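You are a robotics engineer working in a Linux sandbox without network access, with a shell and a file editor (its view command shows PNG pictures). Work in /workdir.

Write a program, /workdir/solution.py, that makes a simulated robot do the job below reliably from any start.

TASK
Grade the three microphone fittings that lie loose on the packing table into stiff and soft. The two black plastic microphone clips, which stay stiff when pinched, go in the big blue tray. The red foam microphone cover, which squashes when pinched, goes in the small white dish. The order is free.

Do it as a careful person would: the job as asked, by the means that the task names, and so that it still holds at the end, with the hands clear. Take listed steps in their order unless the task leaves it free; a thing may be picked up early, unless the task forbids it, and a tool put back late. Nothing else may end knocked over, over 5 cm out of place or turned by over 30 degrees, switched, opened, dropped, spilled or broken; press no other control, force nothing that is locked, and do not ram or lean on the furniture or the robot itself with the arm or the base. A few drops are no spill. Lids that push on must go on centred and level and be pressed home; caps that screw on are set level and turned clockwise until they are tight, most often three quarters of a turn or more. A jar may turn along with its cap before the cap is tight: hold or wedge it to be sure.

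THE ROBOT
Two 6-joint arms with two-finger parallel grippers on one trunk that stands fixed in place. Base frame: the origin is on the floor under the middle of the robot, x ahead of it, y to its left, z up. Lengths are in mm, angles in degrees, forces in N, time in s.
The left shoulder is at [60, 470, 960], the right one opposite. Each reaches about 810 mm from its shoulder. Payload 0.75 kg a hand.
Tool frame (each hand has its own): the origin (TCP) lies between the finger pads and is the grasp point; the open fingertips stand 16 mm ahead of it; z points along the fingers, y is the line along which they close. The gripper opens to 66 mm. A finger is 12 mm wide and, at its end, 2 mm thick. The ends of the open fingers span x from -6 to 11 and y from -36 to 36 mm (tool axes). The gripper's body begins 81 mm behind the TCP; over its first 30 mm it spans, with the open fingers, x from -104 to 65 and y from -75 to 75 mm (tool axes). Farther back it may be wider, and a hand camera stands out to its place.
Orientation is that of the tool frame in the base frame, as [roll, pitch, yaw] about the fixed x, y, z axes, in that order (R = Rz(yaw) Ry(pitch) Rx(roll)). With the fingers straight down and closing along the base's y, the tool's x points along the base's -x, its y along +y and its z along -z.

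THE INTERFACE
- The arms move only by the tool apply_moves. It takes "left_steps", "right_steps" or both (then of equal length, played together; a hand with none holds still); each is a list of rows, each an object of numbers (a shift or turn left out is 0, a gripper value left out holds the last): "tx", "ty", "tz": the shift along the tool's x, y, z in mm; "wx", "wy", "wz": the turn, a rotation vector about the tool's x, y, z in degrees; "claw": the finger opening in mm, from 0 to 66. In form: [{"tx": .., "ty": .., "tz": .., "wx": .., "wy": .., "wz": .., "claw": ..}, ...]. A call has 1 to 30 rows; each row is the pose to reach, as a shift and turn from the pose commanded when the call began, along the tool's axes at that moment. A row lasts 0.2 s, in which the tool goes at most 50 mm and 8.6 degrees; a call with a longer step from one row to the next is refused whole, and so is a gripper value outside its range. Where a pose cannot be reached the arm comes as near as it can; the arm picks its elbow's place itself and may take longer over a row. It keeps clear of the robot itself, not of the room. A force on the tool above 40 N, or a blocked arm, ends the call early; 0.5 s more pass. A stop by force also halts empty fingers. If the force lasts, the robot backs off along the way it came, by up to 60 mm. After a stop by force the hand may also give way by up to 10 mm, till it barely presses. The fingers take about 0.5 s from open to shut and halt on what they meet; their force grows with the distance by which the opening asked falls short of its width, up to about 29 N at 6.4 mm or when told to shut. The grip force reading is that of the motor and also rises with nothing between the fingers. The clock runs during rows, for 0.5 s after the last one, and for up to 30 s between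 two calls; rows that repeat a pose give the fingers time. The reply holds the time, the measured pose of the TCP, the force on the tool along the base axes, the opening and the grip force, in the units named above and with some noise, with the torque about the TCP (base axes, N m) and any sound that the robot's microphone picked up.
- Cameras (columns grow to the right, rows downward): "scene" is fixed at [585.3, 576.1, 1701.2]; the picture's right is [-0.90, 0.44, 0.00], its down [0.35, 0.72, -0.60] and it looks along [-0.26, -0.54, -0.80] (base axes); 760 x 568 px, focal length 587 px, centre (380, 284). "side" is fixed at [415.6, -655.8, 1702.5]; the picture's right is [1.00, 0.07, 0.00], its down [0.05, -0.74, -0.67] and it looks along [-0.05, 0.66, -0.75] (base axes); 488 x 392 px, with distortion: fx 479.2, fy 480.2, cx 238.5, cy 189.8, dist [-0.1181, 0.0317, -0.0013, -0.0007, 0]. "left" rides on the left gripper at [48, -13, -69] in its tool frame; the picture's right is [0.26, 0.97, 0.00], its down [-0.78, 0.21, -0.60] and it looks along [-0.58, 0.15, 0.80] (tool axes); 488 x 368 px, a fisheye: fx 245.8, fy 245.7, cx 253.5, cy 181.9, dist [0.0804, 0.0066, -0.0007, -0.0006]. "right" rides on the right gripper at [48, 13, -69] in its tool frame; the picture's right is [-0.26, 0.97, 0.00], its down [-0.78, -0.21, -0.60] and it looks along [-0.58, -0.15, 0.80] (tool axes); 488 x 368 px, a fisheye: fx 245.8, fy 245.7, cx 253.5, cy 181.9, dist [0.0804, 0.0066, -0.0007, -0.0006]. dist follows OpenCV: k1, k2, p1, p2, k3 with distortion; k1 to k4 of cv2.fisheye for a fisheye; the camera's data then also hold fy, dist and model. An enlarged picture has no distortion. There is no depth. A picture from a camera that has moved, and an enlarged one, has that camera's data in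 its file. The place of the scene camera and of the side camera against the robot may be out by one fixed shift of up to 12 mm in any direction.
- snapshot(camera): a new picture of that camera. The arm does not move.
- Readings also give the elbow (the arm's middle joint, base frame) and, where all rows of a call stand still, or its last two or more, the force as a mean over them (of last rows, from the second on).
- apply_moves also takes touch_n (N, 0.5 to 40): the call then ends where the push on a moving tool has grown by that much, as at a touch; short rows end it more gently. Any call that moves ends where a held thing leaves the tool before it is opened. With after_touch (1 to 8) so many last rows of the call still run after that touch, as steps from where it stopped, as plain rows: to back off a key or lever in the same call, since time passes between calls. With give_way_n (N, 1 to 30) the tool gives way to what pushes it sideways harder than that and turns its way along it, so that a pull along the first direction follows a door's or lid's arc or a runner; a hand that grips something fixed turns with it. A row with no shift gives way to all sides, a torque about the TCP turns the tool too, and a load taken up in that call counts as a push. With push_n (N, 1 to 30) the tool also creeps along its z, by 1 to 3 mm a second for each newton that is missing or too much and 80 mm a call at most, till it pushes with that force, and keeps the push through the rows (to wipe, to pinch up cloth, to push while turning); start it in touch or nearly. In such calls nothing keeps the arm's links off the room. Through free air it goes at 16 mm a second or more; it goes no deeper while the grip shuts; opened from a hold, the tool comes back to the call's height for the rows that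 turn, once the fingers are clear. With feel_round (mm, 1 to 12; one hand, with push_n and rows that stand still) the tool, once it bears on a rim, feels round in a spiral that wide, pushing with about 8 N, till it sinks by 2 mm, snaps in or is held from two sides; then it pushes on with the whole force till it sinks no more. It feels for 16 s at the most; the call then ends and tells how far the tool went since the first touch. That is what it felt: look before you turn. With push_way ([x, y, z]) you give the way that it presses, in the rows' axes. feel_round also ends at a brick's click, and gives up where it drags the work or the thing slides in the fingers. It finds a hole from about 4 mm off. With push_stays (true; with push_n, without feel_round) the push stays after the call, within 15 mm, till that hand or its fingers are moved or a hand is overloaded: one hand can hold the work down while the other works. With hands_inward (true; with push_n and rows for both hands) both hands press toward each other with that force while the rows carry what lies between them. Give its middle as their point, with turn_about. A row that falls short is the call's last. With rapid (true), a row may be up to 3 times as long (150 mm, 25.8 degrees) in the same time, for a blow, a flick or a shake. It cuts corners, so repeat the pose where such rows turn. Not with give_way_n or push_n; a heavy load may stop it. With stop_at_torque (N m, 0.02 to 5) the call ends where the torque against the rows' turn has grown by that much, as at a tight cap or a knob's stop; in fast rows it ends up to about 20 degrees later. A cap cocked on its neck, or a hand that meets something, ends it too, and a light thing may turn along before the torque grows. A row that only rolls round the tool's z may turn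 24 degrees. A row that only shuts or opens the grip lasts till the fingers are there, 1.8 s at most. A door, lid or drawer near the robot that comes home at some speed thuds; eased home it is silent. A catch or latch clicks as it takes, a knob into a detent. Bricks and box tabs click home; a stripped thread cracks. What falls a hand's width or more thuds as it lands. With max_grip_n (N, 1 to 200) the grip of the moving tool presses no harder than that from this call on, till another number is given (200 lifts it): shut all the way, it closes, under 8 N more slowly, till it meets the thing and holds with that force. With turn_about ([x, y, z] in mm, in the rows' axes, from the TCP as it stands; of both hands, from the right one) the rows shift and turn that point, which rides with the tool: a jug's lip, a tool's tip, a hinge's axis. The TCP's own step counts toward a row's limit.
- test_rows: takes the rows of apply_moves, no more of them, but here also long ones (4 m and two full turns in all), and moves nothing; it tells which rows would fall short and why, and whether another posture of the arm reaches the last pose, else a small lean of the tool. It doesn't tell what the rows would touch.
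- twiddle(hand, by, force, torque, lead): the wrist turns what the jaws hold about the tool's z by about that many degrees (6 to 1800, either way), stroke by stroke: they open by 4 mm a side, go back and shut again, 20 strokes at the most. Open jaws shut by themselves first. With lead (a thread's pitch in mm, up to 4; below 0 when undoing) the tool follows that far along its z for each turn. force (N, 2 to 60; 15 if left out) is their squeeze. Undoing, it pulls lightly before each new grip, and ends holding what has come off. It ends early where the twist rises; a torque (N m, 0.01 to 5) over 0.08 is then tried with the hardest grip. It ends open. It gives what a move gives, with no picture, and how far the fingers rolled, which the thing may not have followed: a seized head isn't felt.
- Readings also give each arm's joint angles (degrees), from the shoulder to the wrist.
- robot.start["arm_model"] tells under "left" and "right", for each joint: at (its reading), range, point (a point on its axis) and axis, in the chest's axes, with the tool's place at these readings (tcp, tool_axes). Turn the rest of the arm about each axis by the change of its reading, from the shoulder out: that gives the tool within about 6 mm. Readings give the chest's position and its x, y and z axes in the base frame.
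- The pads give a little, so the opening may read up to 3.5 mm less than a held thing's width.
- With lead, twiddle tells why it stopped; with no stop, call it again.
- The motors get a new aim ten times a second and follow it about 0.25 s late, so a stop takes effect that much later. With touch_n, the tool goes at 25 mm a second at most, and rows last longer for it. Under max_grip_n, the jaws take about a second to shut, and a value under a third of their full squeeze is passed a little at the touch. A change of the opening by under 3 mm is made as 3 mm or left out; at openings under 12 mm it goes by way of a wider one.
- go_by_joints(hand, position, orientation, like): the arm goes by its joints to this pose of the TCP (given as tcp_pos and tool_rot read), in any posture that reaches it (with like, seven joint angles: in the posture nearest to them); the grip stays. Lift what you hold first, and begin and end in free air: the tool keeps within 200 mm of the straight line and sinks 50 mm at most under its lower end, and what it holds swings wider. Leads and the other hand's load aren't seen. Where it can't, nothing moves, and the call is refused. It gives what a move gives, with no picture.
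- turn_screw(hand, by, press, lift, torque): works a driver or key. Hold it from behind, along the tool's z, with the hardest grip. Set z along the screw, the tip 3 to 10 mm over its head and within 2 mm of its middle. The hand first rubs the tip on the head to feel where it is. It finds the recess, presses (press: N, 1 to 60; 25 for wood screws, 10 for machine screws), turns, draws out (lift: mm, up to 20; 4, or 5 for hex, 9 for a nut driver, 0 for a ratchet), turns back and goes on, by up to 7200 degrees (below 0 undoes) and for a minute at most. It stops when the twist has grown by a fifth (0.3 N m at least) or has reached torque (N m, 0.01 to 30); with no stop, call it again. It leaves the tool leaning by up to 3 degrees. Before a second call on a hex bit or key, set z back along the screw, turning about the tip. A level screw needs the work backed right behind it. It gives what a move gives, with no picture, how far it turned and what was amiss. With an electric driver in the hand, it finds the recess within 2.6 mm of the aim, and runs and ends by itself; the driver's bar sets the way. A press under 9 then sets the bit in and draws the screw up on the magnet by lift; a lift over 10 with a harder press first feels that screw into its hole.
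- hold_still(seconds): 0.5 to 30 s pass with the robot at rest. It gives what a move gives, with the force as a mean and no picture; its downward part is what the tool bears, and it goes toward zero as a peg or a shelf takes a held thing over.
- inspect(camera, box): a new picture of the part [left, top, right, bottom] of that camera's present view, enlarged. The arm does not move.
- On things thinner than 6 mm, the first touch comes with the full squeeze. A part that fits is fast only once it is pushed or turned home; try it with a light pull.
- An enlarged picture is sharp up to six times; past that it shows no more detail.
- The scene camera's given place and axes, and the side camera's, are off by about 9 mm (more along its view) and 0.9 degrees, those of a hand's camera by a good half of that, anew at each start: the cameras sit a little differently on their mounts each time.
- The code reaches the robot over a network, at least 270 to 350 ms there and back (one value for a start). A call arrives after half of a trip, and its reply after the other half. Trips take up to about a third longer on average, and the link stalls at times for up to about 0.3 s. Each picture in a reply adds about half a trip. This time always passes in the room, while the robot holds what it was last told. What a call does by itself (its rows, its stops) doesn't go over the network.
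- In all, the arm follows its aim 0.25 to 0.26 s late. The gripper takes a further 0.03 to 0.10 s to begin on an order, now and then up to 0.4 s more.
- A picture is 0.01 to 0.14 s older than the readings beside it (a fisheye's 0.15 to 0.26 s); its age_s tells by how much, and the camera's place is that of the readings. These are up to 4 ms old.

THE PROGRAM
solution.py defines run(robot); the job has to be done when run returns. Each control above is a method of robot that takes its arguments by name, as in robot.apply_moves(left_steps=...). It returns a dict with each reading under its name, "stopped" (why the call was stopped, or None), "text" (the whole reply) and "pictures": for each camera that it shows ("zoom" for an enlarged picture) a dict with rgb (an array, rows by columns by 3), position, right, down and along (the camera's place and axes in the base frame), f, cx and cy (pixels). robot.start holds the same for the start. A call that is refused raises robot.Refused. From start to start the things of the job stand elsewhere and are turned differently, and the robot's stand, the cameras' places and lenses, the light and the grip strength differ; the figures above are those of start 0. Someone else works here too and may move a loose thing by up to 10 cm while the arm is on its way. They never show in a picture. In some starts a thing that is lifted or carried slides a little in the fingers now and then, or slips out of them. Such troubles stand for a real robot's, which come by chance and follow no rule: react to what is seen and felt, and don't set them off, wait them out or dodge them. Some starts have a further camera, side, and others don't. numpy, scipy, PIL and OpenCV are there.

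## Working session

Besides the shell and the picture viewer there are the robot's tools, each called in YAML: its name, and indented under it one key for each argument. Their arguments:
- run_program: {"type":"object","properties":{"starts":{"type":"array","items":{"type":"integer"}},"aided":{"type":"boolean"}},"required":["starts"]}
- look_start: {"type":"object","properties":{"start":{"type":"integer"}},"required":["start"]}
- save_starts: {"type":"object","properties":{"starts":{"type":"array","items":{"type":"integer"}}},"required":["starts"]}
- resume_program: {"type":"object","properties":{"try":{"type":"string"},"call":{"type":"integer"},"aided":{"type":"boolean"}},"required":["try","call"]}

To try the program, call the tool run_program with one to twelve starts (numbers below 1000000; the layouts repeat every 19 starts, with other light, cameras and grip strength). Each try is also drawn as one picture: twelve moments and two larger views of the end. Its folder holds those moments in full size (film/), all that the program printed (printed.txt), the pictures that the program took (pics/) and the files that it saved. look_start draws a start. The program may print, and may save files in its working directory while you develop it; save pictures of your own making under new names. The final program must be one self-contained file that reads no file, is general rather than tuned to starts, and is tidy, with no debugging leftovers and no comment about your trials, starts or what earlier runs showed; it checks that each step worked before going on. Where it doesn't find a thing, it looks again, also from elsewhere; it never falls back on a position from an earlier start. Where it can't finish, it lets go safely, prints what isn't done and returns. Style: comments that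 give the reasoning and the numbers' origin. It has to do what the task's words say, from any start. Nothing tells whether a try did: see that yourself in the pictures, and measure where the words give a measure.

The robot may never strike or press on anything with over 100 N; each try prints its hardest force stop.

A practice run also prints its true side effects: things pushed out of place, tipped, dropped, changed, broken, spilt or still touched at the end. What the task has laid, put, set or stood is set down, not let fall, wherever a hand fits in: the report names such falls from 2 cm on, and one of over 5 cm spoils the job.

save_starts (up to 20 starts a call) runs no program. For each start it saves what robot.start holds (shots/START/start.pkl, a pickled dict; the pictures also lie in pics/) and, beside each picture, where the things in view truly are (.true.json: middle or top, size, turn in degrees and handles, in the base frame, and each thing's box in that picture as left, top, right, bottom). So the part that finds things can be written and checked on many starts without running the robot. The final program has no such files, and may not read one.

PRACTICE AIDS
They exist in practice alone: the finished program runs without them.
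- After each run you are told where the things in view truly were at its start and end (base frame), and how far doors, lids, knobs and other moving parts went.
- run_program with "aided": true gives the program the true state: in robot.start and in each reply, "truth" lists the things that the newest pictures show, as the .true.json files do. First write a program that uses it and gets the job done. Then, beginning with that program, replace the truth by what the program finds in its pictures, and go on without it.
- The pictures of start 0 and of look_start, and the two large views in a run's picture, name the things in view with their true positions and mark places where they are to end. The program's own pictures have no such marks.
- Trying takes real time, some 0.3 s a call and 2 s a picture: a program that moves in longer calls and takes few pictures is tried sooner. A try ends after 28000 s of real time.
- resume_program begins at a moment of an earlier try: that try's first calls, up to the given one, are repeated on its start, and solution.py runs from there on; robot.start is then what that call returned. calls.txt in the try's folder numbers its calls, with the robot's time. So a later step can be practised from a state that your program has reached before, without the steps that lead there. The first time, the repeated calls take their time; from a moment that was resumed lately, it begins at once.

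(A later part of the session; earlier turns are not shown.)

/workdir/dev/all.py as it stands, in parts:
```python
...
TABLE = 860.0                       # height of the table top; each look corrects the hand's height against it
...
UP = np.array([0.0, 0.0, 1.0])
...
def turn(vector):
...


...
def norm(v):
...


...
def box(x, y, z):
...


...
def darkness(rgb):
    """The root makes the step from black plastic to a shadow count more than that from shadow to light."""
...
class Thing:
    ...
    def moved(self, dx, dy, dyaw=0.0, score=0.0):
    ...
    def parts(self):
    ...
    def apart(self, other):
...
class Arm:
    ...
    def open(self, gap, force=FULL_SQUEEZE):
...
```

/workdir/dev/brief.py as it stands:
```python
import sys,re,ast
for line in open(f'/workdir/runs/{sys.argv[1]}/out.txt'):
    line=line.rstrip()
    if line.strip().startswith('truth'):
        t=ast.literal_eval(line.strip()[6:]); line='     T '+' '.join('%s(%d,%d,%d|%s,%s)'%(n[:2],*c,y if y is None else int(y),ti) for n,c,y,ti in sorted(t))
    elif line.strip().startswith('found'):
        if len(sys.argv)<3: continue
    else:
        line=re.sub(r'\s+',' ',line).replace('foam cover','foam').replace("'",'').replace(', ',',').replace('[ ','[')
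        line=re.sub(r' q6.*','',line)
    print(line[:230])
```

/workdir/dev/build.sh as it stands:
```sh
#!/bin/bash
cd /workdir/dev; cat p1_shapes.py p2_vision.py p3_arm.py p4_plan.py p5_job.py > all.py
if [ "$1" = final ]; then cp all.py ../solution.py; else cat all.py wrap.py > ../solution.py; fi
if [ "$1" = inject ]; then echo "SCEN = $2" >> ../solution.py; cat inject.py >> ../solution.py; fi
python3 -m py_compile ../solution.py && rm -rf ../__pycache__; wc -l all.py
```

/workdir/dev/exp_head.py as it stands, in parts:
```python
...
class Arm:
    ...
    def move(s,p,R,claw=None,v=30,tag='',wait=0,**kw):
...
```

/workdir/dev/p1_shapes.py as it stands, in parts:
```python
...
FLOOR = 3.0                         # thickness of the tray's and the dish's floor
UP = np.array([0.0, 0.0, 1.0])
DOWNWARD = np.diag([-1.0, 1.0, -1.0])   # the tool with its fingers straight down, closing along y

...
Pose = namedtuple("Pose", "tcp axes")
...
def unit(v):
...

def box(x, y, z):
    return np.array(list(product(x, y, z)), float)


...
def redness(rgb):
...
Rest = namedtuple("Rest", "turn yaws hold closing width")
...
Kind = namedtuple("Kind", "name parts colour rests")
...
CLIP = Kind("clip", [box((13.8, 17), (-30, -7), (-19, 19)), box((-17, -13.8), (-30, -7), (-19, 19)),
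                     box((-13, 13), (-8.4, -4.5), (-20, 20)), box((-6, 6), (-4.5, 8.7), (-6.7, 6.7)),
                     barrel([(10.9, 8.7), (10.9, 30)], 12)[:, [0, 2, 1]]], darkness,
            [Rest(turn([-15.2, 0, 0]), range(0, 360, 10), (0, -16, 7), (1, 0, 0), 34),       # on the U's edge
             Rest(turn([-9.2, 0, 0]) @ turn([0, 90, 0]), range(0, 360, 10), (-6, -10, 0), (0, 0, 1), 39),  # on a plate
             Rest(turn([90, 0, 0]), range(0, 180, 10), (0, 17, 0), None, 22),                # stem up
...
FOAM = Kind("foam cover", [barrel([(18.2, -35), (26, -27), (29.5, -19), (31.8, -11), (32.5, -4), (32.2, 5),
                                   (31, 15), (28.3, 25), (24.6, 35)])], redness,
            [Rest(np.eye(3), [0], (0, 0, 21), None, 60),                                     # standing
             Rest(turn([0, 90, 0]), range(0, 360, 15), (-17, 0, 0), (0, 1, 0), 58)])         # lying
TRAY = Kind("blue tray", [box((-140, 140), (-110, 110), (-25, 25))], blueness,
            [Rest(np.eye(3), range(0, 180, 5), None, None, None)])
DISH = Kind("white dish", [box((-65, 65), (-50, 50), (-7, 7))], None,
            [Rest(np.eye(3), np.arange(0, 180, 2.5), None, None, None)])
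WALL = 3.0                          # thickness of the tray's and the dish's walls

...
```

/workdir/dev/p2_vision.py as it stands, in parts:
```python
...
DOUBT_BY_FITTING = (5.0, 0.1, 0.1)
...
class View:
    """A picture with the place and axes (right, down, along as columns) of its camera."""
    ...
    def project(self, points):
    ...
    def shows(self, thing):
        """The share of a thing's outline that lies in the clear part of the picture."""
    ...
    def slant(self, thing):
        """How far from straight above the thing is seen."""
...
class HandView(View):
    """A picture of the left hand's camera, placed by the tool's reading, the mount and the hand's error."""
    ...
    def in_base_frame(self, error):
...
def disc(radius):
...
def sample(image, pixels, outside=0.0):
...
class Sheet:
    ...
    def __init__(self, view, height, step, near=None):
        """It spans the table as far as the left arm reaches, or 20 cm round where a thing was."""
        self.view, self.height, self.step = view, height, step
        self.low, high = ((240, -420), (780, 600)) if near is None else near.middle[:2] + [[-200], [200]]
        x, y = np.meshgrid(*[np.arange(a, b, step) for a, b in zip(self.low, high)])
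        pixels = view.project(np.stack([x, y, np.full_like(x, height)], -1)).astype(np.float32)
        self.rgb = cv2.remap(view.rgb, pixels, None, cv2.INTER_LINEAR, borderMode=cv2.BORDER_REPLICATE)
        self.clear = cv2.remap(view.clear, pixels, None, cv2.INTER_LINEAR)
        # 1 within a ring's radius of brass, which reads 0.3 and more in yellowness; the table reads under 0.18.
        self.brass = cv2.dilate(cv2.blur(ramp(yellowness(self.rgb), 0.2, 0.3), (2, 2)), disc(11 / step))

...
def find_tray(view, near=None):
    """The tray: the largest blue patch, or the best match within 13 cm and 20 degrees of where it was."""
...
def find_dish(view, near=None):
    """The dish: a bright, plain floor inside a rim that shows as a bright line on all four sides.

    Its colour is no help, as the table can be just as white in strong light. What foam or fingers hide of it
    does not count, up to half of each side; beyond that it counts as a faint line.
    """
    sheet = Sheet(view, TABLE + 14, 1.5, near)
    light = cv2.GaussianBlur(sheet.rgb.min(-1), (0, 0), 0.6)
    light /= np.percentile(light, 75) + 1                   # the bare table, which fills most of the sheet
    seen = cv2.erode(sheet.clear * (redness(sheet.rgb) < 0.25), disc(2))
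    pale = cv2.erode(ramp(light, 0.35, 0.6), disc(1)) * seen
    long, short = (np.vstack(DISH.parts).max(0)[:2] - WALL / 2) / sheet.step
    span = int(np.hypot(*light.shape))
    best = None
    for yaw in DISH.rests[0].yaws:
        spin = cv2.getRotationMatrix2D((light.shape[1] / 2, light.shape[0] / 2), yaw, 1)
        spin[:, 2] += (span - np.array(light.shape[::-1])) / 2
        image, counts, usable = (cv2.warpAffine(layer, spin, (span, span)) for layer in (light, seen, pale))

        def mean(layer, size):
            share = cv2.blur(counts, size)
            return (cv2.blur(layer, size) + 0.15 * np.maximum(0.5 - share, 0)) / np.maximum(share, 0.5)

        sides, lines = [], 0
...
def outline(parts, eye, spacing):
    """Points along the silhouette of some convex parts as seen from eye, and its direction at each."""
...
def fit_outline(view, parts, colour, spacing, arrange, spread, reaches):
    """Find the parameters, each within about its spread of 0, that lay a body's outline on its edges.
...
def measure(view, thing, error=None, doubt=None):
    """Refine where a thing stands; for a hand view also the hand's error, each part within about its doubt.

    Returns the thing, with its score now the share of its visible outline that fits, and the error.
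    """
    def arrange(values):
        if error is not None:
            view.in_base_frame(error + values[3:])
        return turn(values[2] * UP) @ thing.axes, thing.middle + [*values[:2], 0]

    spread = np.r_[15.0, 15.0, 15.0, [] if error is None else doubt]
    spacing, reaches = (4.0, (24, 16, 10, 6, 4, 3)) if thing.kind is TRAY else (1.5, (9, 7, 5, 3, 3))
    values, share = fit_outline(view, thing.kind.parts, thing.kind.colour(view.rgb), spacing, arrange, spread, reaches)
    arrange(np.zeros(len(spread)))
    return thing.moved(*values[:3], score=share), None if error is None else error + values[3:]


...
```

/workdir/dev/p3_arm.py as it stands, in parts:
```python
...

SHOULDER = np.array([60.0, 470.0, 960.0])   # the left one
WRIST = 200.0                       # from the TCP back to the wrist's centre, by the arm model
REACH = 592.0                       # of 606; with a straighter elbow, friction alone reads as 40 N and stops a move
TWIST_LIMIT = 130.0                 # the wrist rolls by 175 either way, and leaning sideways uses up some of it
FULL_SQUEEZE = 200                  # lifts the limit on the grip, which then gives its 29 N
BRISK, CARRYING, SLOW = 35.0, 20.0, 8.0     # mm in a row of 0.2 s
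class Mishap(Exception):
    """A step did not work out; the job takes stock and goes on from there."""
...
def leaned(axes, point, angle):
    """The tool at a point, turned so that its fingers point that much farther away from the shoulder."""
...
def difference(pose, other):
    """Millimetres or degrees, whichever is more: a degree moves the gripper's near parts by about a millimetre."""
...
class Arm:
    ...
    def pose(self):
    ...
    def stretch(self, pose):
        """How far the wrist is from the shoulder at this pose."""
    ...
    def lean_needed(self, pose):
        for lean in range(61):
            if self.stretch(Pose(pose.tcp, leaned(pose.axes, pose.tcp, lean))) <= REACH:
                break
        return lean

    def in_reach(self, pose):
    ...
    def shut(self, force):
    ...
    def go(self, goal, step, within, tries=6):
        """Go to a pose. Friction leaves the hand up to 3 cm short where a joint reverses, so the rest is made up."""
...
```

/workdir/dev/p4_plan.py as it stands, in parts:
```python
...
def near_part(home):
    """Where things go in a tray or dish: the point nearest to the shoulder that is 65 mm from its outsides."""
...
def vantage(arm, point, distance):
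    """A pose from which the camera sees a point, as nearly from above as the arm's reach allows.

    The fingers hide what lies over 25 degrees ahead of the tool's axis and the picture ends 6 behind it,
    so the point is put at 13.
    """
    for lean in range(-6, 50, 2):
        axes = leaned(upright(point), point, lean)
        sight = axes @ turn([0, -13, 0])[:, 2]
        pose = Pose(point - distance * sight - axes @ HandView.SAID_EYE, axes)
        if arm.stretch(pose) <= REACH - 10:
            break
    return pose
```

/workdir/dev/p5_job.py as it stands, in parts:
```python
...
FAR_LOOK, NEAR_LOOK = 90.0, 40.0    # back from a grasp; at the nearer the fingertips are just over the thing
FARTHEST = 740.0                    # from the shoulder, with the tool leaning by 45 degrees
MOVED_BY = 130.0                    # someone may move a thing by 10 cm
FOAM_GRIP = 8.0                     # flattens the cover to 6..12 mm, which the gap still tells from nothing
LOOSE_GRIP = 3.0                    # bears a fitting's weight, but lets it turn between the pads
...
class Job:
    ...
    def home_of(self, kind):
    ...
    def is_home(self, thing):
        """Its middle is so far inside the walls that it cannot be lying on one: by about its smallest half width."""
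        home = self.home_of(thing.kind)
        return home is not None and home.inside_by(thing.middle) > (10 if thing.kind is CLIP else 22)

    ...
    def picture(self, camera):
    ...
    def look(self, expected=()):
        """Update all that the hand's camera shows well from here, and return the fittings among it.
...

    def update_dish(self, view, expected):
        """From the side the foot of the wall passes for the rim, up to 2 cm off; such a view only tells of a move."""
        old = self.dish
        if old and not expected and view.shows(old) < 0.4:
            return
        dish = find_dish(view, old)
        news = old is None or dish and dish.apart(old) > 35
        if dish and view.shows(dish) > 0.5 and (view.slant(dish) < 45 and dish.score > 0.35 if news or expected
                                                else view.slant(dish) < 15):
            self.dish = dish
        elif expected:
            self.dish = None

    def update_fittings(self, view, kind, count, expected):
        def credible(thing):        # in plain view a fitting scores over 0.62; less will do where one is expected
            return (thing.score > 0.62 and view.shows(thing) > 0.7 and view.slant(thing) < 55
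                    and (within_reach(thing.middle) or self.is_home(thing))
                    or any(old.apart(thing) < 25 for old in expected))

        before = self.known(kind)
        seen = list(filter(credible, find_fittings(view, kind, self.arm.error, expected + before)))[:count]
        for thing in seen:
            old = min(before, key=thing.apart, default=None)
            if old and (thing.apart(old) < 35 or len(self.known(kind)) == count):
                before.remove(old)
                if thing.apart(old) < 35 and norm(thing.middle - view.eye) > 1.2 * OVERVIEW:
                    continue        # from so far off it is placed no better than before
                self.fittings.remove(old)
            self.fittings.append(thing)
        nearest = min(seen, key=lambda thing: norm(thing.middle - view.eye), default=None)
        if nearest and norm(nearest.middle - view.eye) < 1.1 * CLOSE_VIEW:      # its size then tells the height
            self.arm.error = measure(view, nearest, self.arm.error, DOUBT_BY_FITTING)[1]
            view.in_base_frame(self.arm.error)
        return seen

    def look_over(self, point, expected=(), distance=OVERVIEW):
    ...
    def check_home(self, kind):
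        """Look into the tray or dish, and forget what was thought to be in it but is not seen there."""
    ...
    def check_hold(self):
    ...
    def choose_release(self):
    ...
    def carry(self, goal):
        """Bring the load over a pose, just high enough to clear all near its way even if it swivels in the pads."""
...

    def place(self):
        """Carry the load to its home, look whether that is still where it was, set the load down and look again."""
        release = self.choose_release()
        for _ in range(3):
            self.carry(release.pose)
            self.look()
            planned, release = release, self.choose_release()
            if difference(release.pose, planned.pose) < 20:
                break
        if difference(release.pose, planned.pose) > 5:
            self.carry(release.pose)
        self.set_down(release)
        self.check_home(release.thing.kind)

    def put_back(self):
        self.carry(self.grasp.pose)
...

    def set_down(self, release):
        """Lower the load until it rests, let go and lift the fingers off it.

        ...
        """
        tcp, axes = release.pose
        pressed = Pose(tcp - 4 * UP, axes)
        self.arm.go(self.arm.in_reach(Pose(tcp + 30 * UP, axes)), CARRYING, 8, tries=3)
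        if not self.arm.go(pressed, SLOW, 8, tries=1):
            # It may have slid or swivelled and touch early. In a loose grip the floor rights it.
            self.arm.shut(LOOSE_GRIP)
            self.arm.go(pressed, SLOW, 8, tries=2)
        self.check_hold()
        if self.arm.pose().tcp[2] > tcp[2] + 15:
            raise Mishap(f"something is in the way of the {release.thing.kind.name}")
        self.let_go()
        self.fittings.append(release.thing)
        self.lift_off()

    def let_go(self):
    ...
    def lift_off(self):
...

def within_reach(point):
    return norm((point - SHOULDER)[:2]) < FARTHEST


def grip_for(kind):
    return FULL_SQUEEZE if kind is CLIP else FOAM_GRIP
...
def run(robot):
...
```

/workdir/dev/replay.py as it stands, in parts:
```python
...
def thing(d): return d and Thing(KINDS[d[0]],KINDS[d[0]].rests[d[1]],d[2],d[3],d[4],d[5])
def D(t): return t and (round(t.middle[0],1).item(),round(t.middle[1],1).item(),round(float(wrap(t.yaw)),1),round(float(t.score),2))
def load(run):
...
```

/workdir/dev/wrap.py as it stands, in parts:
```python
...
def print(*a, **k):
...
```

```bash
cd /workdir/dev; python3 - <<'EOF'
s=open('p2_vision.py').read()
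s=s.replace('''    does not count, up to half of each side; beyond that it counts as a faint line.
''','''    does not count, up to half of each side.
''')
s=s.replace('''            share = cv2.blur(counts, size)
            return (cv2.blur(layer, size) + 0.15 * np.maximum(0.5 - share, 0)) / np.maximum(share, 0.5)
''','''            return cv2.blur(layer, size) / np.maximum(cv2.blur(counts, size), 0.5)
''')
open('p2_vision.py','w').write(s)
EOF
./build.sh; cat > dbg6.py <<'EOF'
import glob,os
from multiprocessing import Pool
exec(open('replay.py').read())
cv2.setNumThreads(1)
def md(view,dish,error,reaches=(20,14,9,6,4,3)):
    def arrange(values):
        view.in_base_frame(error+[values[3],0,0])
        return turn(values[2]*UP)@dish.axes, dish.middle+[*values[:2],0]
    values,share=fit_outline(view,[box((-62,62),(-47,47),(6.9,7))],darkness(view.rgb),2.0,arrange,np.array([15,15,8,5.]),reaches)
    arrange(np.zeros(4))
    return dish.moved(*values[:3],score=share),values
def one(run):
    o=[];n=0
    for k,(v,l,kn) in enumerate(load(run)):
        tray,dish=kn[:2]
        if dish is None or v.shows(dish)<.4 or v.slant(dish)>25: continue
        g,val=md(v,dish,l['error'])
        s='%s%d:%.0fmm/%.2f/%.0fd/h%.0f'%('L' if l['load'] is not None else '',k,g.apart(dish),g.score,v.slant(g),v.eye[2]-TABLE)
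        if l['load'] is not None:
            w=[md(v,dish.moved(*(r*np.array([np.cos(a),np.sin(a)]))),l['error'])[0] for r in (25,50) for a in np.arange(4)*np.pi/2]
            s+=' (wrong max %.2f)'%max([x.score for x in w if x.apart(g)>10]+[0])
        o.append(s)
    return run+' '+' '.join(o[:5])
runs=sorted(os.path.basename(os.path.dirname(p)) for p in glob.glob('../runs/0*/looks.pkl') if p[8:11]>='008')
for r in Pool(2).map(one,runs): print(r)
EOF
python3 dbg6.py
```

```text
1202 all.py
008_start0 1:25mm/0.84/4d/h304 L5:5mm/1.00/14d/h203 (wrong max 0.77) 6:2mm/0.95/7d/h348 15:9mm/0.98/9d/h340
008_start1 1:17mm/0.91/2d/h294 4:15mm/0.68/22d/h305 8:0mm/0.98/6d/h335 17:3mm/0.98/6d/h324
008_start11 1:15mm/0.93/9d/h312 2:13mm/0.75/20d/h328 L5:3mm/1.00/13d/h203 (wrong max 0.72) 6:2mm/0.96/10d/h351 16:1mm/0.96/9d/h352
008_start16 1:18mm/0.75/5d/h299 L4:6mm/0.99/16d/h167 (wrong max 0.83) 5:2mm/0.85/8d/h345
008_start4 1:14mm/0.89/9d/h301 2:14mm/0.64/18d/h343 L5:14mm/1.00/19d/h166 (wrong max 0.66) 6:15mm/0.94/7d/h347 15:4mm/0.99/6d/h337
008_start9 1:18mm/0.97/8d/h307 2:5mm/0.77/18d/h349 L5:4mm/0.93/14d/h176 (wrong max 0.69) 6:9mm/0.91/8d/h355 22:7mm/0.94/7d/h351
009_start11 1:16mm/0.90/9d/h313 2:14mm/0.74/21d/h327 3:4mm/0.99/5d/h216 L6:1mm/1.00/14d/h202 (wrong max 0.68) 7:5mm/1.00/10d/h354
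009_start16 1:20mm/0.82/6d/h299 2:2mm/0.99/6d/h217 L5:1mm/1.00/16d/h167 (wrong max 0.87) 6:4mm/0.85/8d/h345 18:11mm/0.96/6d/h335
009_start22 1:7mm/0.97/7d/h291 2:3mm/1.00/7d/h213 L5:2mm/1.00/14d/h192 (wrong max 0.82) 6:4mm/0.93/8d/h338 15:14mm/1.00/5d/h328
009_start24 1:15mm/0.87/7d/h303 2:6mm/0.78/7d/h310 3:5mm/0.98/7d/h213 L6:8mm/1.00/15d/h174 (wrong max 0.70) 7:8mm/0.88/7d/h352
009_start29 1:16mm/0.94/8d/h295 2:11mm/0.75/18d/h336 3:6mm/0.95/9d/h203 L6:2mm/0.95/15d/h195 (wrong max 0.53) 7:10mm/0.90/9d/h346
009_start34 1:3mm/0.73/5d/h291 2:2mm/0.97/8d/h210 L5:2mm/1.00/16d/h163 (wrong max 0.81) 6:4mm/0.89/7d/h342 15:6mm/0.95/6d/h328
010_start102 1:12mm/0.94/7d/h301 2:3mm/0.97/6d/h209 L5:1mm/1.00/14d/h195 (wrong max 0.82) 6:4mm/0.95/8d/h346 21:8mm/0.98/7d/h345
010_start121 2:14mm/0.93/6d/h306 3:4mm/1.00/8d/h200 L6:2mm/1.00/15d/h200 (wrong max 0.74) 7:2mm/0.95/8d/h351 17:2mm/1.00/8d/h307
010_start144 1:11mm/0.96/7d/h300 2:3mm/0.98/6d/h207 L5:5mm/1.00/13d/h190 (wrong max 0.79) 6:8mm/1.00/9d/h343 15:5mm/0.99/11d/h337
010_start167 1:23mm/0.89/5d/h293 2:3mm/0.98/7d/h206 L5:1mm/1.00/17d/h164 (wrong max 0.80) 6:5mm/0.94/7d/h346 16:6mm/0.99/6d/h332
010_start180 1:1mm/0.92/6d/h298 3:6mm/1.00/7d/h212 L6:2mm/1.00/17d/h168 (wrong max 0.62) 7:2mm/0.92/8d/h347 17:6mm/0.95/7d/h337
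010_start203 1:15mm/0.98/8d/h292 2:8mm/0.68/17d/h344 3:4mm/0.98/5d/h206 L6:3mm/0.98/16d/h167 (wrong max 0.71) 7:7mm/0.91/8d/h347
010_start215 1:2mm/0.90/7d/h318 3:11mm/1.00/6d/h218 L6:2mm/1.00/16d/h179 (wrong max 0.76) 7:0mm/0.95/8d/h359 16:8mm/0.97/8d/h359
010_start239 1:13mm/0.83/5d/h299 2:5mm/0.95/7d/h185 L5:1mm/1.00/14d/h189 (wrong max 0.77) 6:8mm/1.00/11d/h339 15:1mm/0.99/10d/h338
011_start40 1:16mm/0.86/6d/h301 2:13mm/0.76/19d/h341 3:3mm/0.93/3d/h203 6:7mm/0.89/11d/h313 7:4mm/1.00/4d/h205
011_start43 1:11mm/0.95/3d/h287 2:3mm/0.94/17d/h333 3:9mm/0.99/4d/h193 6:5mm/0.78/9d/h306 7:3mm/0.91/4d/h191
011_start47 1:12mm/0.89/8d/h297 2:7mm/0.63/17d/h337 3:5mm/0.97/7d/h203 6:6mm/0.75/14d/h308 7:6mm/0.92/7d/h195
011_start52 1:9mm/0.74/2d/h296 3:4mm/1.00/4d/h208 6:13mm/0.55/20d/h307 7:1mm/1.00/4d/h196 L10:2mm/1.00/13d/h197 (wrong max 0.82)
012_start41 1:0mm/0.29/7d/h292 2:6mm/0.98/8d/h201 4:13mm/0.78/15d/h295 5:0mm/0.99/8d/h190 L8:1mm/0.29/18d/h162 (wrong max 0.88)
012_start44 8:9mm/0.92/19d/h268 9:16mm/1.00/5d/h209 30:2mm/1.00/8d/h219 31:3mm/0.94/17d/h222 32:1mm/0.96/10d/h276
012_start45 1:19mm/0.93/8d/h280 2:13mm/0.55/18d/h325 3:2mm/0.98/5d/h196 8:16mm/0.25/6d/h331 9:7mm/0.99/6d/h199
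012_start49 1:17mm/0.76/9d/h306 2:12mm/0.72/18d/h326 3:3mm/0.95/4d/h212 6:1mm/0.99/5d/h211 L9:0mm/0.00/13d/h197 (wrong max 1.00)
```

```bash
cd /workdir/dev; python3 brief.py 012_start44 | cut -c1-130 | sed 's/(the readings.*//; s/the force on the tool.*//' | grep -v "^ *T " | head -12; echo; python3 - <<'EOF'
import glob,re
import numpy as np
for f in sorted(glob.glob('../runs/0*/out.txt')):
    if not '008'<=f[8:11]<='011': continue
    L=open(f).read().split('\n'); o=[]
    for i,l in enumerate(L):
        if l.startswith('== set_down'):
            g=[x for x in L[i+1:i+5] if 'glide' in x]
            key=lambda x:x.split('[')[1].split(']')[0]
            g=[x for x in g if key(x)==key(g[0])]
            m=np.array(g[-1].split('miss [')[1].split(']')[0].split(),float)
            if len(g)>2 or np.linalg.norm(m)>8: o.append((len(g),m.tolist()))
    if o: print(f,o)
EOF
```

```text
 glide 1 [280 -430 1130 0 0 0] D 998 miss [1. 2.3 -0.4] 0.8deg F 13 gap 66.0
== search call 1
 glide 2 [300 520 1130 0 0 0] D 444 miss [-2.1 -1.9 -1.3] 0.8deg F 14 gap 66.0
 glide 5 [423 54 1085 -17 -14 -50] D 570 miss [3.6 4.6 -4.5] 0.6deg F 26 gap 66.0
LOOK 0 call 6 err [5.3 1.5 -2.5] (537.6,-106.0,90,0.9,0.86) None [(clip,0,599.9,165.8,-96,0.86)]
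 glide 7 [617 -107 1002 -79 -74 -48] D 612 miss [-10.2 5.3 1.3] 4.2deg F 33 gap 66.0
LOOK 1 call 8 err [5.3 1.5 -2.5] (537.6,-106.0,90,0.9,0.0) None [(clip,0,599.9,165.8,-96,0.86)]
 call 9 gap 66.0 F 0.1 STOP stopped in row 3 (left hand): 
PRINT Trying again,as the left hand was stopped in row 3 (left hand): 
== recover call 9
 glide 10 [603 -90 990 -71 -66 -47] D 581 miss [1.2 -1.1 -28. ] 1.3deg F 15 gap 66.0
 glide 11 [603 -90 990 -71 -66 -47] D 581 miss [0.5 -0.8 -7.9] 0.3deg F 29 gap 66.0

../runs/009_start11/out.txt [(3, [-0.1, 1.5, -1.3])]
../runs/009_start24/out.txt [(3, [1.2, 1.6, -1.6])]
../runs/010_start239/out.txt [(3, [-0.0, 0.7, 0.1])]Exception ignored on flushing sys.stdout:
BrokenPipeError: [Errno 32] Broken pipe
```

```bash
cd /workdir/dev; ls ../runs/012_start44/pics | head -8; cat > dbg7.py <<'EOF'
import json,sys,glob
exec(open('replay.py').read())
from PIL import Image
ims=[]
for f in sorted(glob.glob(f'../runs/{sys.argv[1]}/pics/*.png')):
    if 'scene' in f or 'side' in f:
        j=json.load(open(f[:-4]+'.json')); j['rgb']=np.array(Image.open(f).convert('RGB'))
        v=View(j); d=find_dish(v); t=find_tray(v); print(f,D(d),D(t))
        im=j['rgb'].copy()
        for x in filter(None,(d,t)):
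            for q in v.project(outline(x.parts(),v.eye,5)[0]): cv2.circle(im,tuple(np.round(q).astype(int)),0,(255,0,255),-1)
        ims.append(cv2.resize(im,(int(im.shape[1]*520/im.shape[0]),520)))
cv2.imwrite('/tmp/a.png',np.hstack(ims[:2])[:,:,::-1])
EOF
python3 dbg7.py 012_start44
```

```text
000_left.json
000_left.png
000_right.json
000_right.png
000_scene.json
000_scene.png
000_side.json
000_side.png
../runs/012_start44/pics/000_scene.png (730.5, -247.5, 90.0, 0.64) (548.0, -132.0, 90.0, 0.95)
../runs/012_start44/pics/000_side.png (471.0, 376.5, 90.0, 0.26) (524.0, -108.0, 90.0, 0.98)
../runs/012_start44/pics/004_scene.png (730.5, -247.5, 90.0, 0.64) (552.0, -136.0, 90.0, 0.84)
../runs/012_start44/pics/005_side.png None (524.0, -108.0, 90.0, 0.98)
../runs/012_start44/pics/321_scene.png (493.5, 346.5, 90.0, 0.6) (576.0, -124.0, 85.0, 0.86)
../runs/012_start44/pics/322_side.png (470.6, 373.6, 92.5, 0.22) (548.0, -96.0, 90.0, 0.89)
```

View /tmp/a.png

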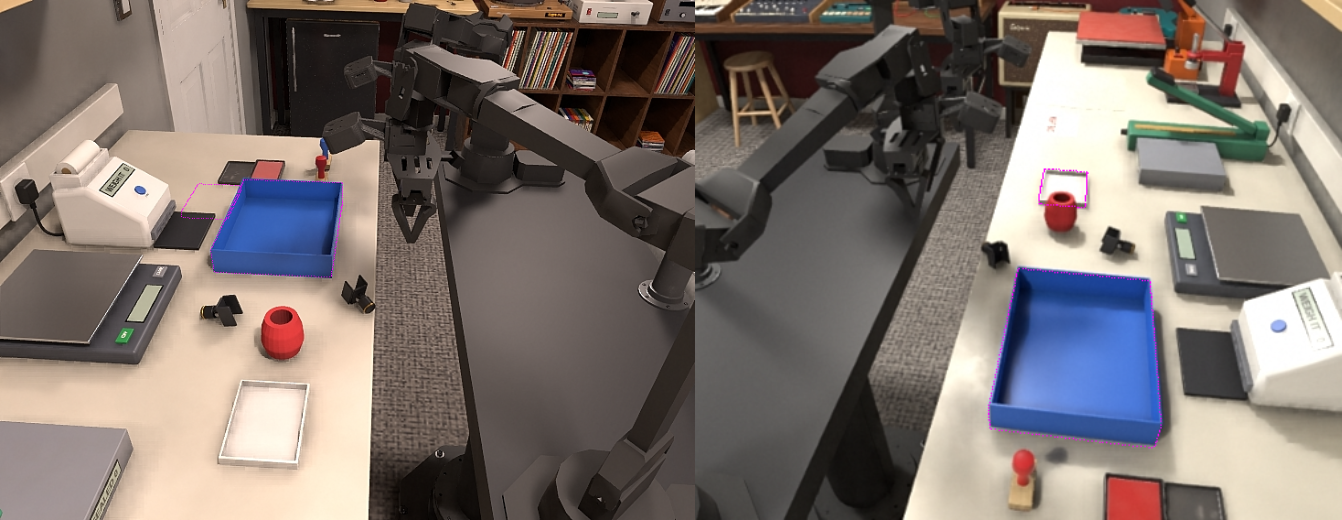

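```bash
cd /workdir/dev; python3 - <<'EOF'
def sub(f,old,new):
    s=open(f).read(); assert s.count(old)==1,(f,old,s.count(old)); open(f,'w').write(s.replace(old,new))
sub('p1_shapes.py','''UP = np.array([0.0, 0.0, 1.0])
''','''SHOULDER = np.array([60.0, 470.0, 960.0])   # the left one
FARTHEST = 740.0                    # from there to a thing, seen from above, with the tool leaning by 45 degrees
UP = np.array([0.0, 0.0, 1.0])
''')
sub('p3_arm.py','''SHOULDER = np.array([60.0, 470.0, 960.0])   # the left one
''','')
sub('p5_job.py','''FARTHEST = 740.0                    # from the shoulder, with the tool leaning by 45 degrees
''','')
sub('p5_job.py','''def within_reach(point):
    return norm((point - SHOULDER)[:2]) < FARTHEST


''','')
sub('p1_shapes.py','''def box(x, y, z):''','''def within_reach(points):
    return norm((points - SHOULDER)[..., :2]) < FARTHEST


def box(x, y, z):''')
sub('p2_vision.py','''        pixels = view.project(np.stack([x, y, np.full_like(x, height)], -1)).astype(np.float32)
''','''        self.points = np.stack([x, y, np.full_like(x, height)], -1)
        pixels = view.project(self.points).astype(np.float32)
''')
sub('p2_vision.py','''    seen = cv2.erode(sheet.clear * (redness(sheet.rgb) < 0.25), disc(2))
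''','''    seen = cv2.erode(sheet.clear * within_reach(sheet.points) * (redness(sheet.rgb) < 0.25), disc(2))
''')
sub('p1_shapes.py','''DISH = Kind("white dish", [box((-65, 65), (-50, 50), (-7, 7))], None,
            [Rest(np.eye(3), np.arange(0, 180, 2.5), None, None, None)])
''','''DISH = Kind("white dish", [box((-65, 65), (-50, 50), (-7, 7))], darkness,
            [Rest(np.eye(3), np.arange(0, 180, 2.5), None, None, None)])
DISH_MOUTH = box((-62, 62), (-47, 47), (6.9, 7))    # from above, the shaded inner walls end here at the bright rim
''')
sub('p2_vision.py','''    spacing, reaches = (4.0, (24, 16, 10, 6, 4, 3)) if thing.kind is TRAY else (1.5, (9, 7, 5, 3, 3))
    values, share = fit_outline(view, thing.kind.parts, thing.kind.colour(view.rgb), spacing, arrange, spread, reaches)
''','''    parts = [DISH_MOUTH] if thing.kind is DISH else thing.kind.parts
    large = thing.kind is TRAY or thing.kind is DISH
    spacing, reaches = (4.0, (24, 16, 10, 6, 4, 3)) if large else (1.5, (9, 7, 5, 3, 3))
    values, share = fit_outline(view, parts, thing.kind.colour(view.rgb), spacing, arrange, spread, reaches)
''')
sub('p3_arm.py','''        for lean in range(61):
            if self.stretch(Pose(pose.tcp, leaned(pose.axes, pose.tcp, lean))) <= REACH:
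                break
''','''        for lean in range(61):
            axes = leaned(pose.axes, pose.tcp, lean)
            if self.stretch(Pose(pose.tcp, axes)) <= REACH or axes[2, 2] > -np.cos(np.radians(LEAN_LIMIT)):
                break
''')
sub('p3_arm.py','''FULL_SQUEEZE = 200''','''LEAN_LIMIT = 65.0                   # from upright; beyond it the gripper's body would hang low over the table
FULL_SQUEEZE = 200''')
s=open('p5_job.py').read()
old=s[s.index('    def update_dish('):s.index('    def update_fittings(')]
sub('p5_job.py',old,'''    def update_dish(self, view, expected):
        """From above the dish is measured by its mouth. From the side the foot of its wall passes for the rim, up
        to 2 cm off, so such a view is taken only if there is nothing better or it tells of a move."""
        old = self.dish
        if old and not expected and view.shows(old) < 0.4:
            return
        if old and view.slant(old) < 25:
            dish, _ = measure(view, old, self.arm.error, DOUBT_BY_FITTING)
            if dish.score > 0.9:    # with only two of its sides in place it scores up to 0.88
                self.dish = dish
                return
        dish = find_dish(view, old)
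        if dish and dish.score > 0.35 and view.shows(dish) > 0.5 and view.slant(dish) < 45:
            if old is None or expected or self.grasp or dish.apart(old) > 35 or view.slant(dish) < 15:
                self.dish = dish
        elif expected:
            self.dish = None

''')
s=open('p5_job.py').read()
old=s[s.index('    def place(self):'):s.index('    def put_back(')]
sub('p5_job.py',old,'''    def follow_home(self):
        """See whether the load's home is still there. If it does not show, look from higher up and from beside."""
        kind = self.grasp.thing.kind
        home = self.home_of(kind)
        self.look()
        for aside in (0, -150, 150):        # the load hides the picture's middle
            if self.home_of(kind) is home:
                self.look_over(near_part(home) + [0, aside, 0])

    def place(self):
        """Carry the load to its home, follow that if it has been moved, set the load down and look at the result."""
        release = self.choose_release()
        self.carry(release.pose)
        for _ in range(3):
            self.follow_home()
            planned, release = release, self.choose_release()
            self.carry(release.pose)
            if difference(release.pose, planned.pose) < 20:
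                break
        self.set_down(release)
        self.check_home(release.thing.kind)

''')
sub('p5_job.py','''        self.arm.go(self.arm.in_reach(Pose(tcp + 30 * UP, axes)), CARRYING, 8, tries=3)
        if not self.arm.go(pressed, SLOW, 8, tries=1):
            # It may have slid or swivelled and touch early. In a loose grip the floor rights it.
            self.arm.shut(LOOSE_GRIP)
            self.arm.go(pressed, SLOW, 8, tries=2)
        self.check_hold()
        if self.arm.pose().tcp[2] > tcp[2] + 15:
            raise Mishap(f"something is in the way of the {release.thing.kind.name}")
        self.let_go()
        self.fittings.append(release.thing)
        self.lift_off()
''','''        near = self.arm.go(self.arm.in_reach(Pose(tcp + 30 * UP, axes)), CARRYING, 8, tries=4)
        if near and not self.arm.go(pressed, SLOW, 8, tries=1):
            # It may have slid or swivelled and touch early. In a loose grip the floor rights it.
            self.arm.shut(LOOSE_GRIP)
            self.arm.go(pressed, SLOW, 8, tries=2)
        self.check_hold()
        if self.arm.pose().tcp[2] > tcp[2] + 15:
            raise Mishap(f"something is in the way of the {release.thing.kind.name}")
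        grasp = self.grasp
        self.let_go()
        self.lift_off()
        if grasp.thing.kind is FOAM and self.cover_sticks():
            self.grasp = grasp
            raise Mishap("the foam cover sticks in the open fingers")
        self.fittings.append(release.thing)

    def cover_sticks(self):
        """The cover is as wide as the fingers open; if it tips as it springs back, it wedges between them."""
        view = HandView(self.picture("left"), self.mount)
        between = view.project(box((0, 10), (-20, 0, 20), (-8, 0)))
        return np.median(sample(redness(view.rgb), between)) > 0.3
''')
sub('p5_job.py','''        """Its middle is so far inside the walls that it cannot be lying on one: by about its smallest half width."""''','''        """Its middle is so far inside the walls that it cannot be lying on one: by about its smallest half width."""''')
sub('p5_job.py','(10 if thing.kind is CLIP else 22)','(10 if thing.kind is CLIP else 30)')
sub('p4_plan.py','''    so the point is put at 13.
    """
    for lean''','''    so the point is put at 13. A point far out of reach is brought closer.
    """
    outward = (point - SHOULDER) * [1, 1, 0]
    point = point - unit(outward) * max(0, norm(outward) - FARTHEST - 50)
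    for lean''')
EOF
./build.sh; python3 dbg7.py 012_start44; cat > dbg6.py <<'EOF'
import glob,os
from multiprocessing import Pool
exec(open('replay.py').read())
cv2.setNumThreads(1)
def md(view,dish,error): return measure(view,dish,error,DOUBT_BY_FITTING)
def one(run):
    o=[];n=0
    for k,(v,l,kn) in enumerate(load(run)):
        tray,dish=kn[:2]
        if dish is None or l['load'] is None or v.shows(dish)<.4 or v.slant(dish)>25: continue
        g,val=md(v,dish,l['error'])
        w=[md(v,dish.moved(*(r*np.array([np.cos(a),np.sin(a)]))),l['error'])[0] for r in (25,35,50) for a in np.arange(8)*np.pi/4]
        o.append('%.0f/%.2f/w%.2f'%(g.apart(dish),g.score,max([x.score for x in w if x.apart(g)>10]+[0])))
    return run[:3]+run[9:]+':'+' '.join(o[:5])
runs=sorted(os.path.basename(os.path.dirname(p)) for p in glob.glob('../runs/0*/looks.pkl') if p[8:11]>='008')
print(*Pool(2).map(one,runs))
L=pickle.load(open('../runs/012_start41/looks.pkl','rb'))
for k in (6,7,9,10,11):
    view=HandView(L[k]['pic'],L[k]['mount']); print(k,np.median(sample(redness(view.rgb),view.project(box((0, 10), (-20, 0, 20), (-8, 0))))))
EOF
python3 dbg6.py
```

```text
1233 all.py
../runs/012_start44/pics/000_scene.png (493.5, 346.5, 90.0, 0.63) (548.0, -132.0, 90.0, 0.95)
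../runs/012_start44/pics/000_side.png (471.0, 376.5, 90.0, 0.26) (524.0, -108.0, 90.0, 0.98)
../runs/012_start44/pics/004_scene.png (493.5, 346.5, 90.0, 0.61) (552.0, -136.0, 90.0, 0.84)
../runs/012_start44/pics/005_side.png None (524.0, -108.0, 90.0, 0.98)
../runs/012_start44/pics/321_scene.png (493.5, 346.5, 90.0, 0.6) (576.0, -124.0, 85.0, 0.86)
../runs/012_start44/pics/322_side.png (470.6, 373.6, 92.5, 0.22) (548.0, -96.0, 90.0, 0.89)
0080:5/1.00/w0.78 0081: 00811:4/1.00/w0.75 00816:6/0.99/w0.88 0084:14/1.00/w0.68 0089:4/0.93/w0.69 00911:1/1.00/w0.69 00916:1/1.00/w0.89 00922:2/1.00/w0.81 00924:8/1.00/w0.82 00929:2/0.94/w0.57 00934:2/1.00/w0.84 010102:1/1.00/w0.83 010121:2/1.00/w0.71 010144:5/1.00/w0.81 010167:1/1.00/w0.82 010180:2/1.00/w0.72 010203:3/0.95/w0.72 010215:2/1.00/w0.79 010239:1/1.00/w0.75 01140:1/0.98/w0.92 01143: 01147:1/1.00/w0.72 01152:2/1.00/w0.83 01241:1/0.29/w0.89 01244:0/0.00/w0.23 2/1.00/w0.80 01245: 01249:0/0.00/w1.00
6 0.0076418235
7 0.008033287
9 0.4673465
10 0.48163658
11 0.47078055
```

```bash
cd /workdir/dev; python3 - <<'EOF'
exec(open('replay.py').read())
for r,k in (('008_start1',7),('011_start43',11),('012_start45',12),('012_start44',48)):
    v,l,kn=load(r)[k]; print(r,v.shows(kn[1]),v.slant(kn[1]),v.eye[2]-TABLE,D(measure(v,kn[1],l['error'],DOUBT_BY_FITTING)[0]),D(kn[1]))
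ims=[cv2.imread(f'../runs/{r}/look{k:02d}.png') for r,k in (('008_start1',7),('011_start43',11),('012_start45',12))]
cv2.imwrite('/tmp/a.png',np.hstack(ims))
EOF
```

```text
008_start1 0.3688538670539856 12.041101738195666 187.71357812870474 (420.2, 412.9, 91.8, 1.0) (418.8, 415.8, 90.0, 0.64)
011_start43 0.3913043439388275 13.683401849848742 161.06121741717016 (419.6, 308.6, 87.9, 1.0) (418.1, 307.5, 88.0, 0.62)
012_start45 0.31579285860061646 14.51986305037739 145.74826642282176 (471.1, 309.5, 87.3, 1.0) (469.0, 310.9, 88.0, 0.57)
012_start44 0.5067988038063049 16.48921035466353 158.2925049569783 (473.5, 361.2, 90.2, 1.0) (476.0, 361.3, 90.0, 0.45)
```

View /tmp/a.png

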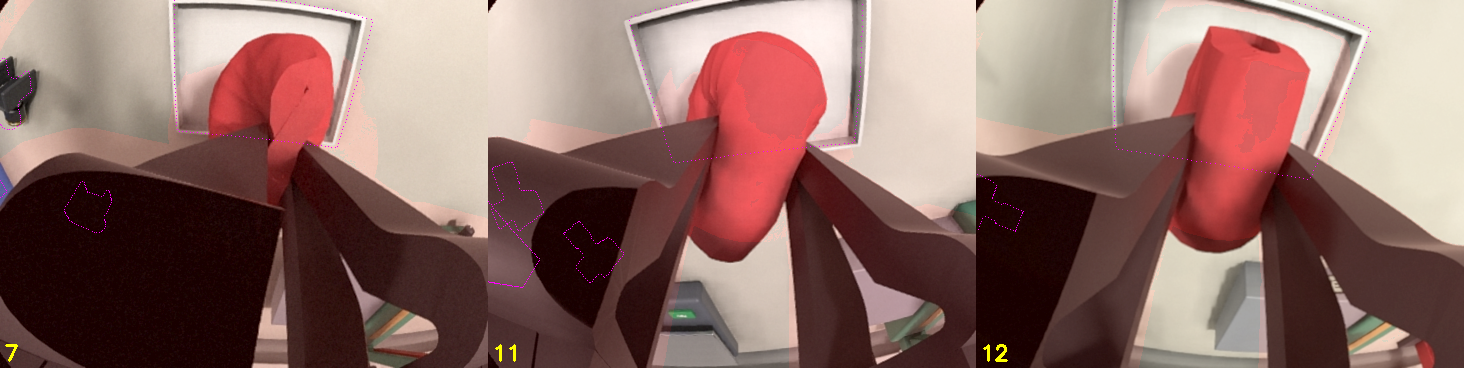

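```bash
cd /workdir/dev; python3 - <<'EOF'
def sub(f,old,new):
    s=open(f).read(); assert s.count(old)==1,(f,old,s.count(old)); open(f,'w').write(s.replace(old,new))
s=open('p5_job.py').read()
old=s[s.index('    def update_dish('):s.index('    def update_fittings(')]
sub('p5_job.py',old,'''    def update_dish(self, view, expected):
        """From above the dish is measured by its mouth. From the side the foot of its wall passes for the rim, up
        to 2 cm off, so such a view is taken only if there is nothing better or it tells of a move."""
        old = self.dish
        if old and not expected and view.shows(old) < 0.25:
            return
        if old and view.slant(old) < 25:
            for shift in product((0, -25, 25), repeat=2):       # a fit draws in the outline from about 15 mm
                dish, _ = measure(view, old.moved(*shift), self.arm.error, DOUBT_BY_FITTING)
                if dish.score > 0.92 and view.shows(dish) > 0.25:       # with a side misplaced it scores less
                    self.dish = dish
                    return
        dish = find_dish(view, old)
        if dish and dish.score > 0.35 and view.shows(dish) > 0.5 and view.slant(dish) < 45:
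            if old is None or expected or dish.apart(old) > 35 or view.slant(dish) < 15:
                self.dish = dish
        elif expected:
            self.dish = None

''')
EOF
./build.sh inject "['move foam','late clip','move dish','move tray','move clip']"
```

```text
1234 all.py
```

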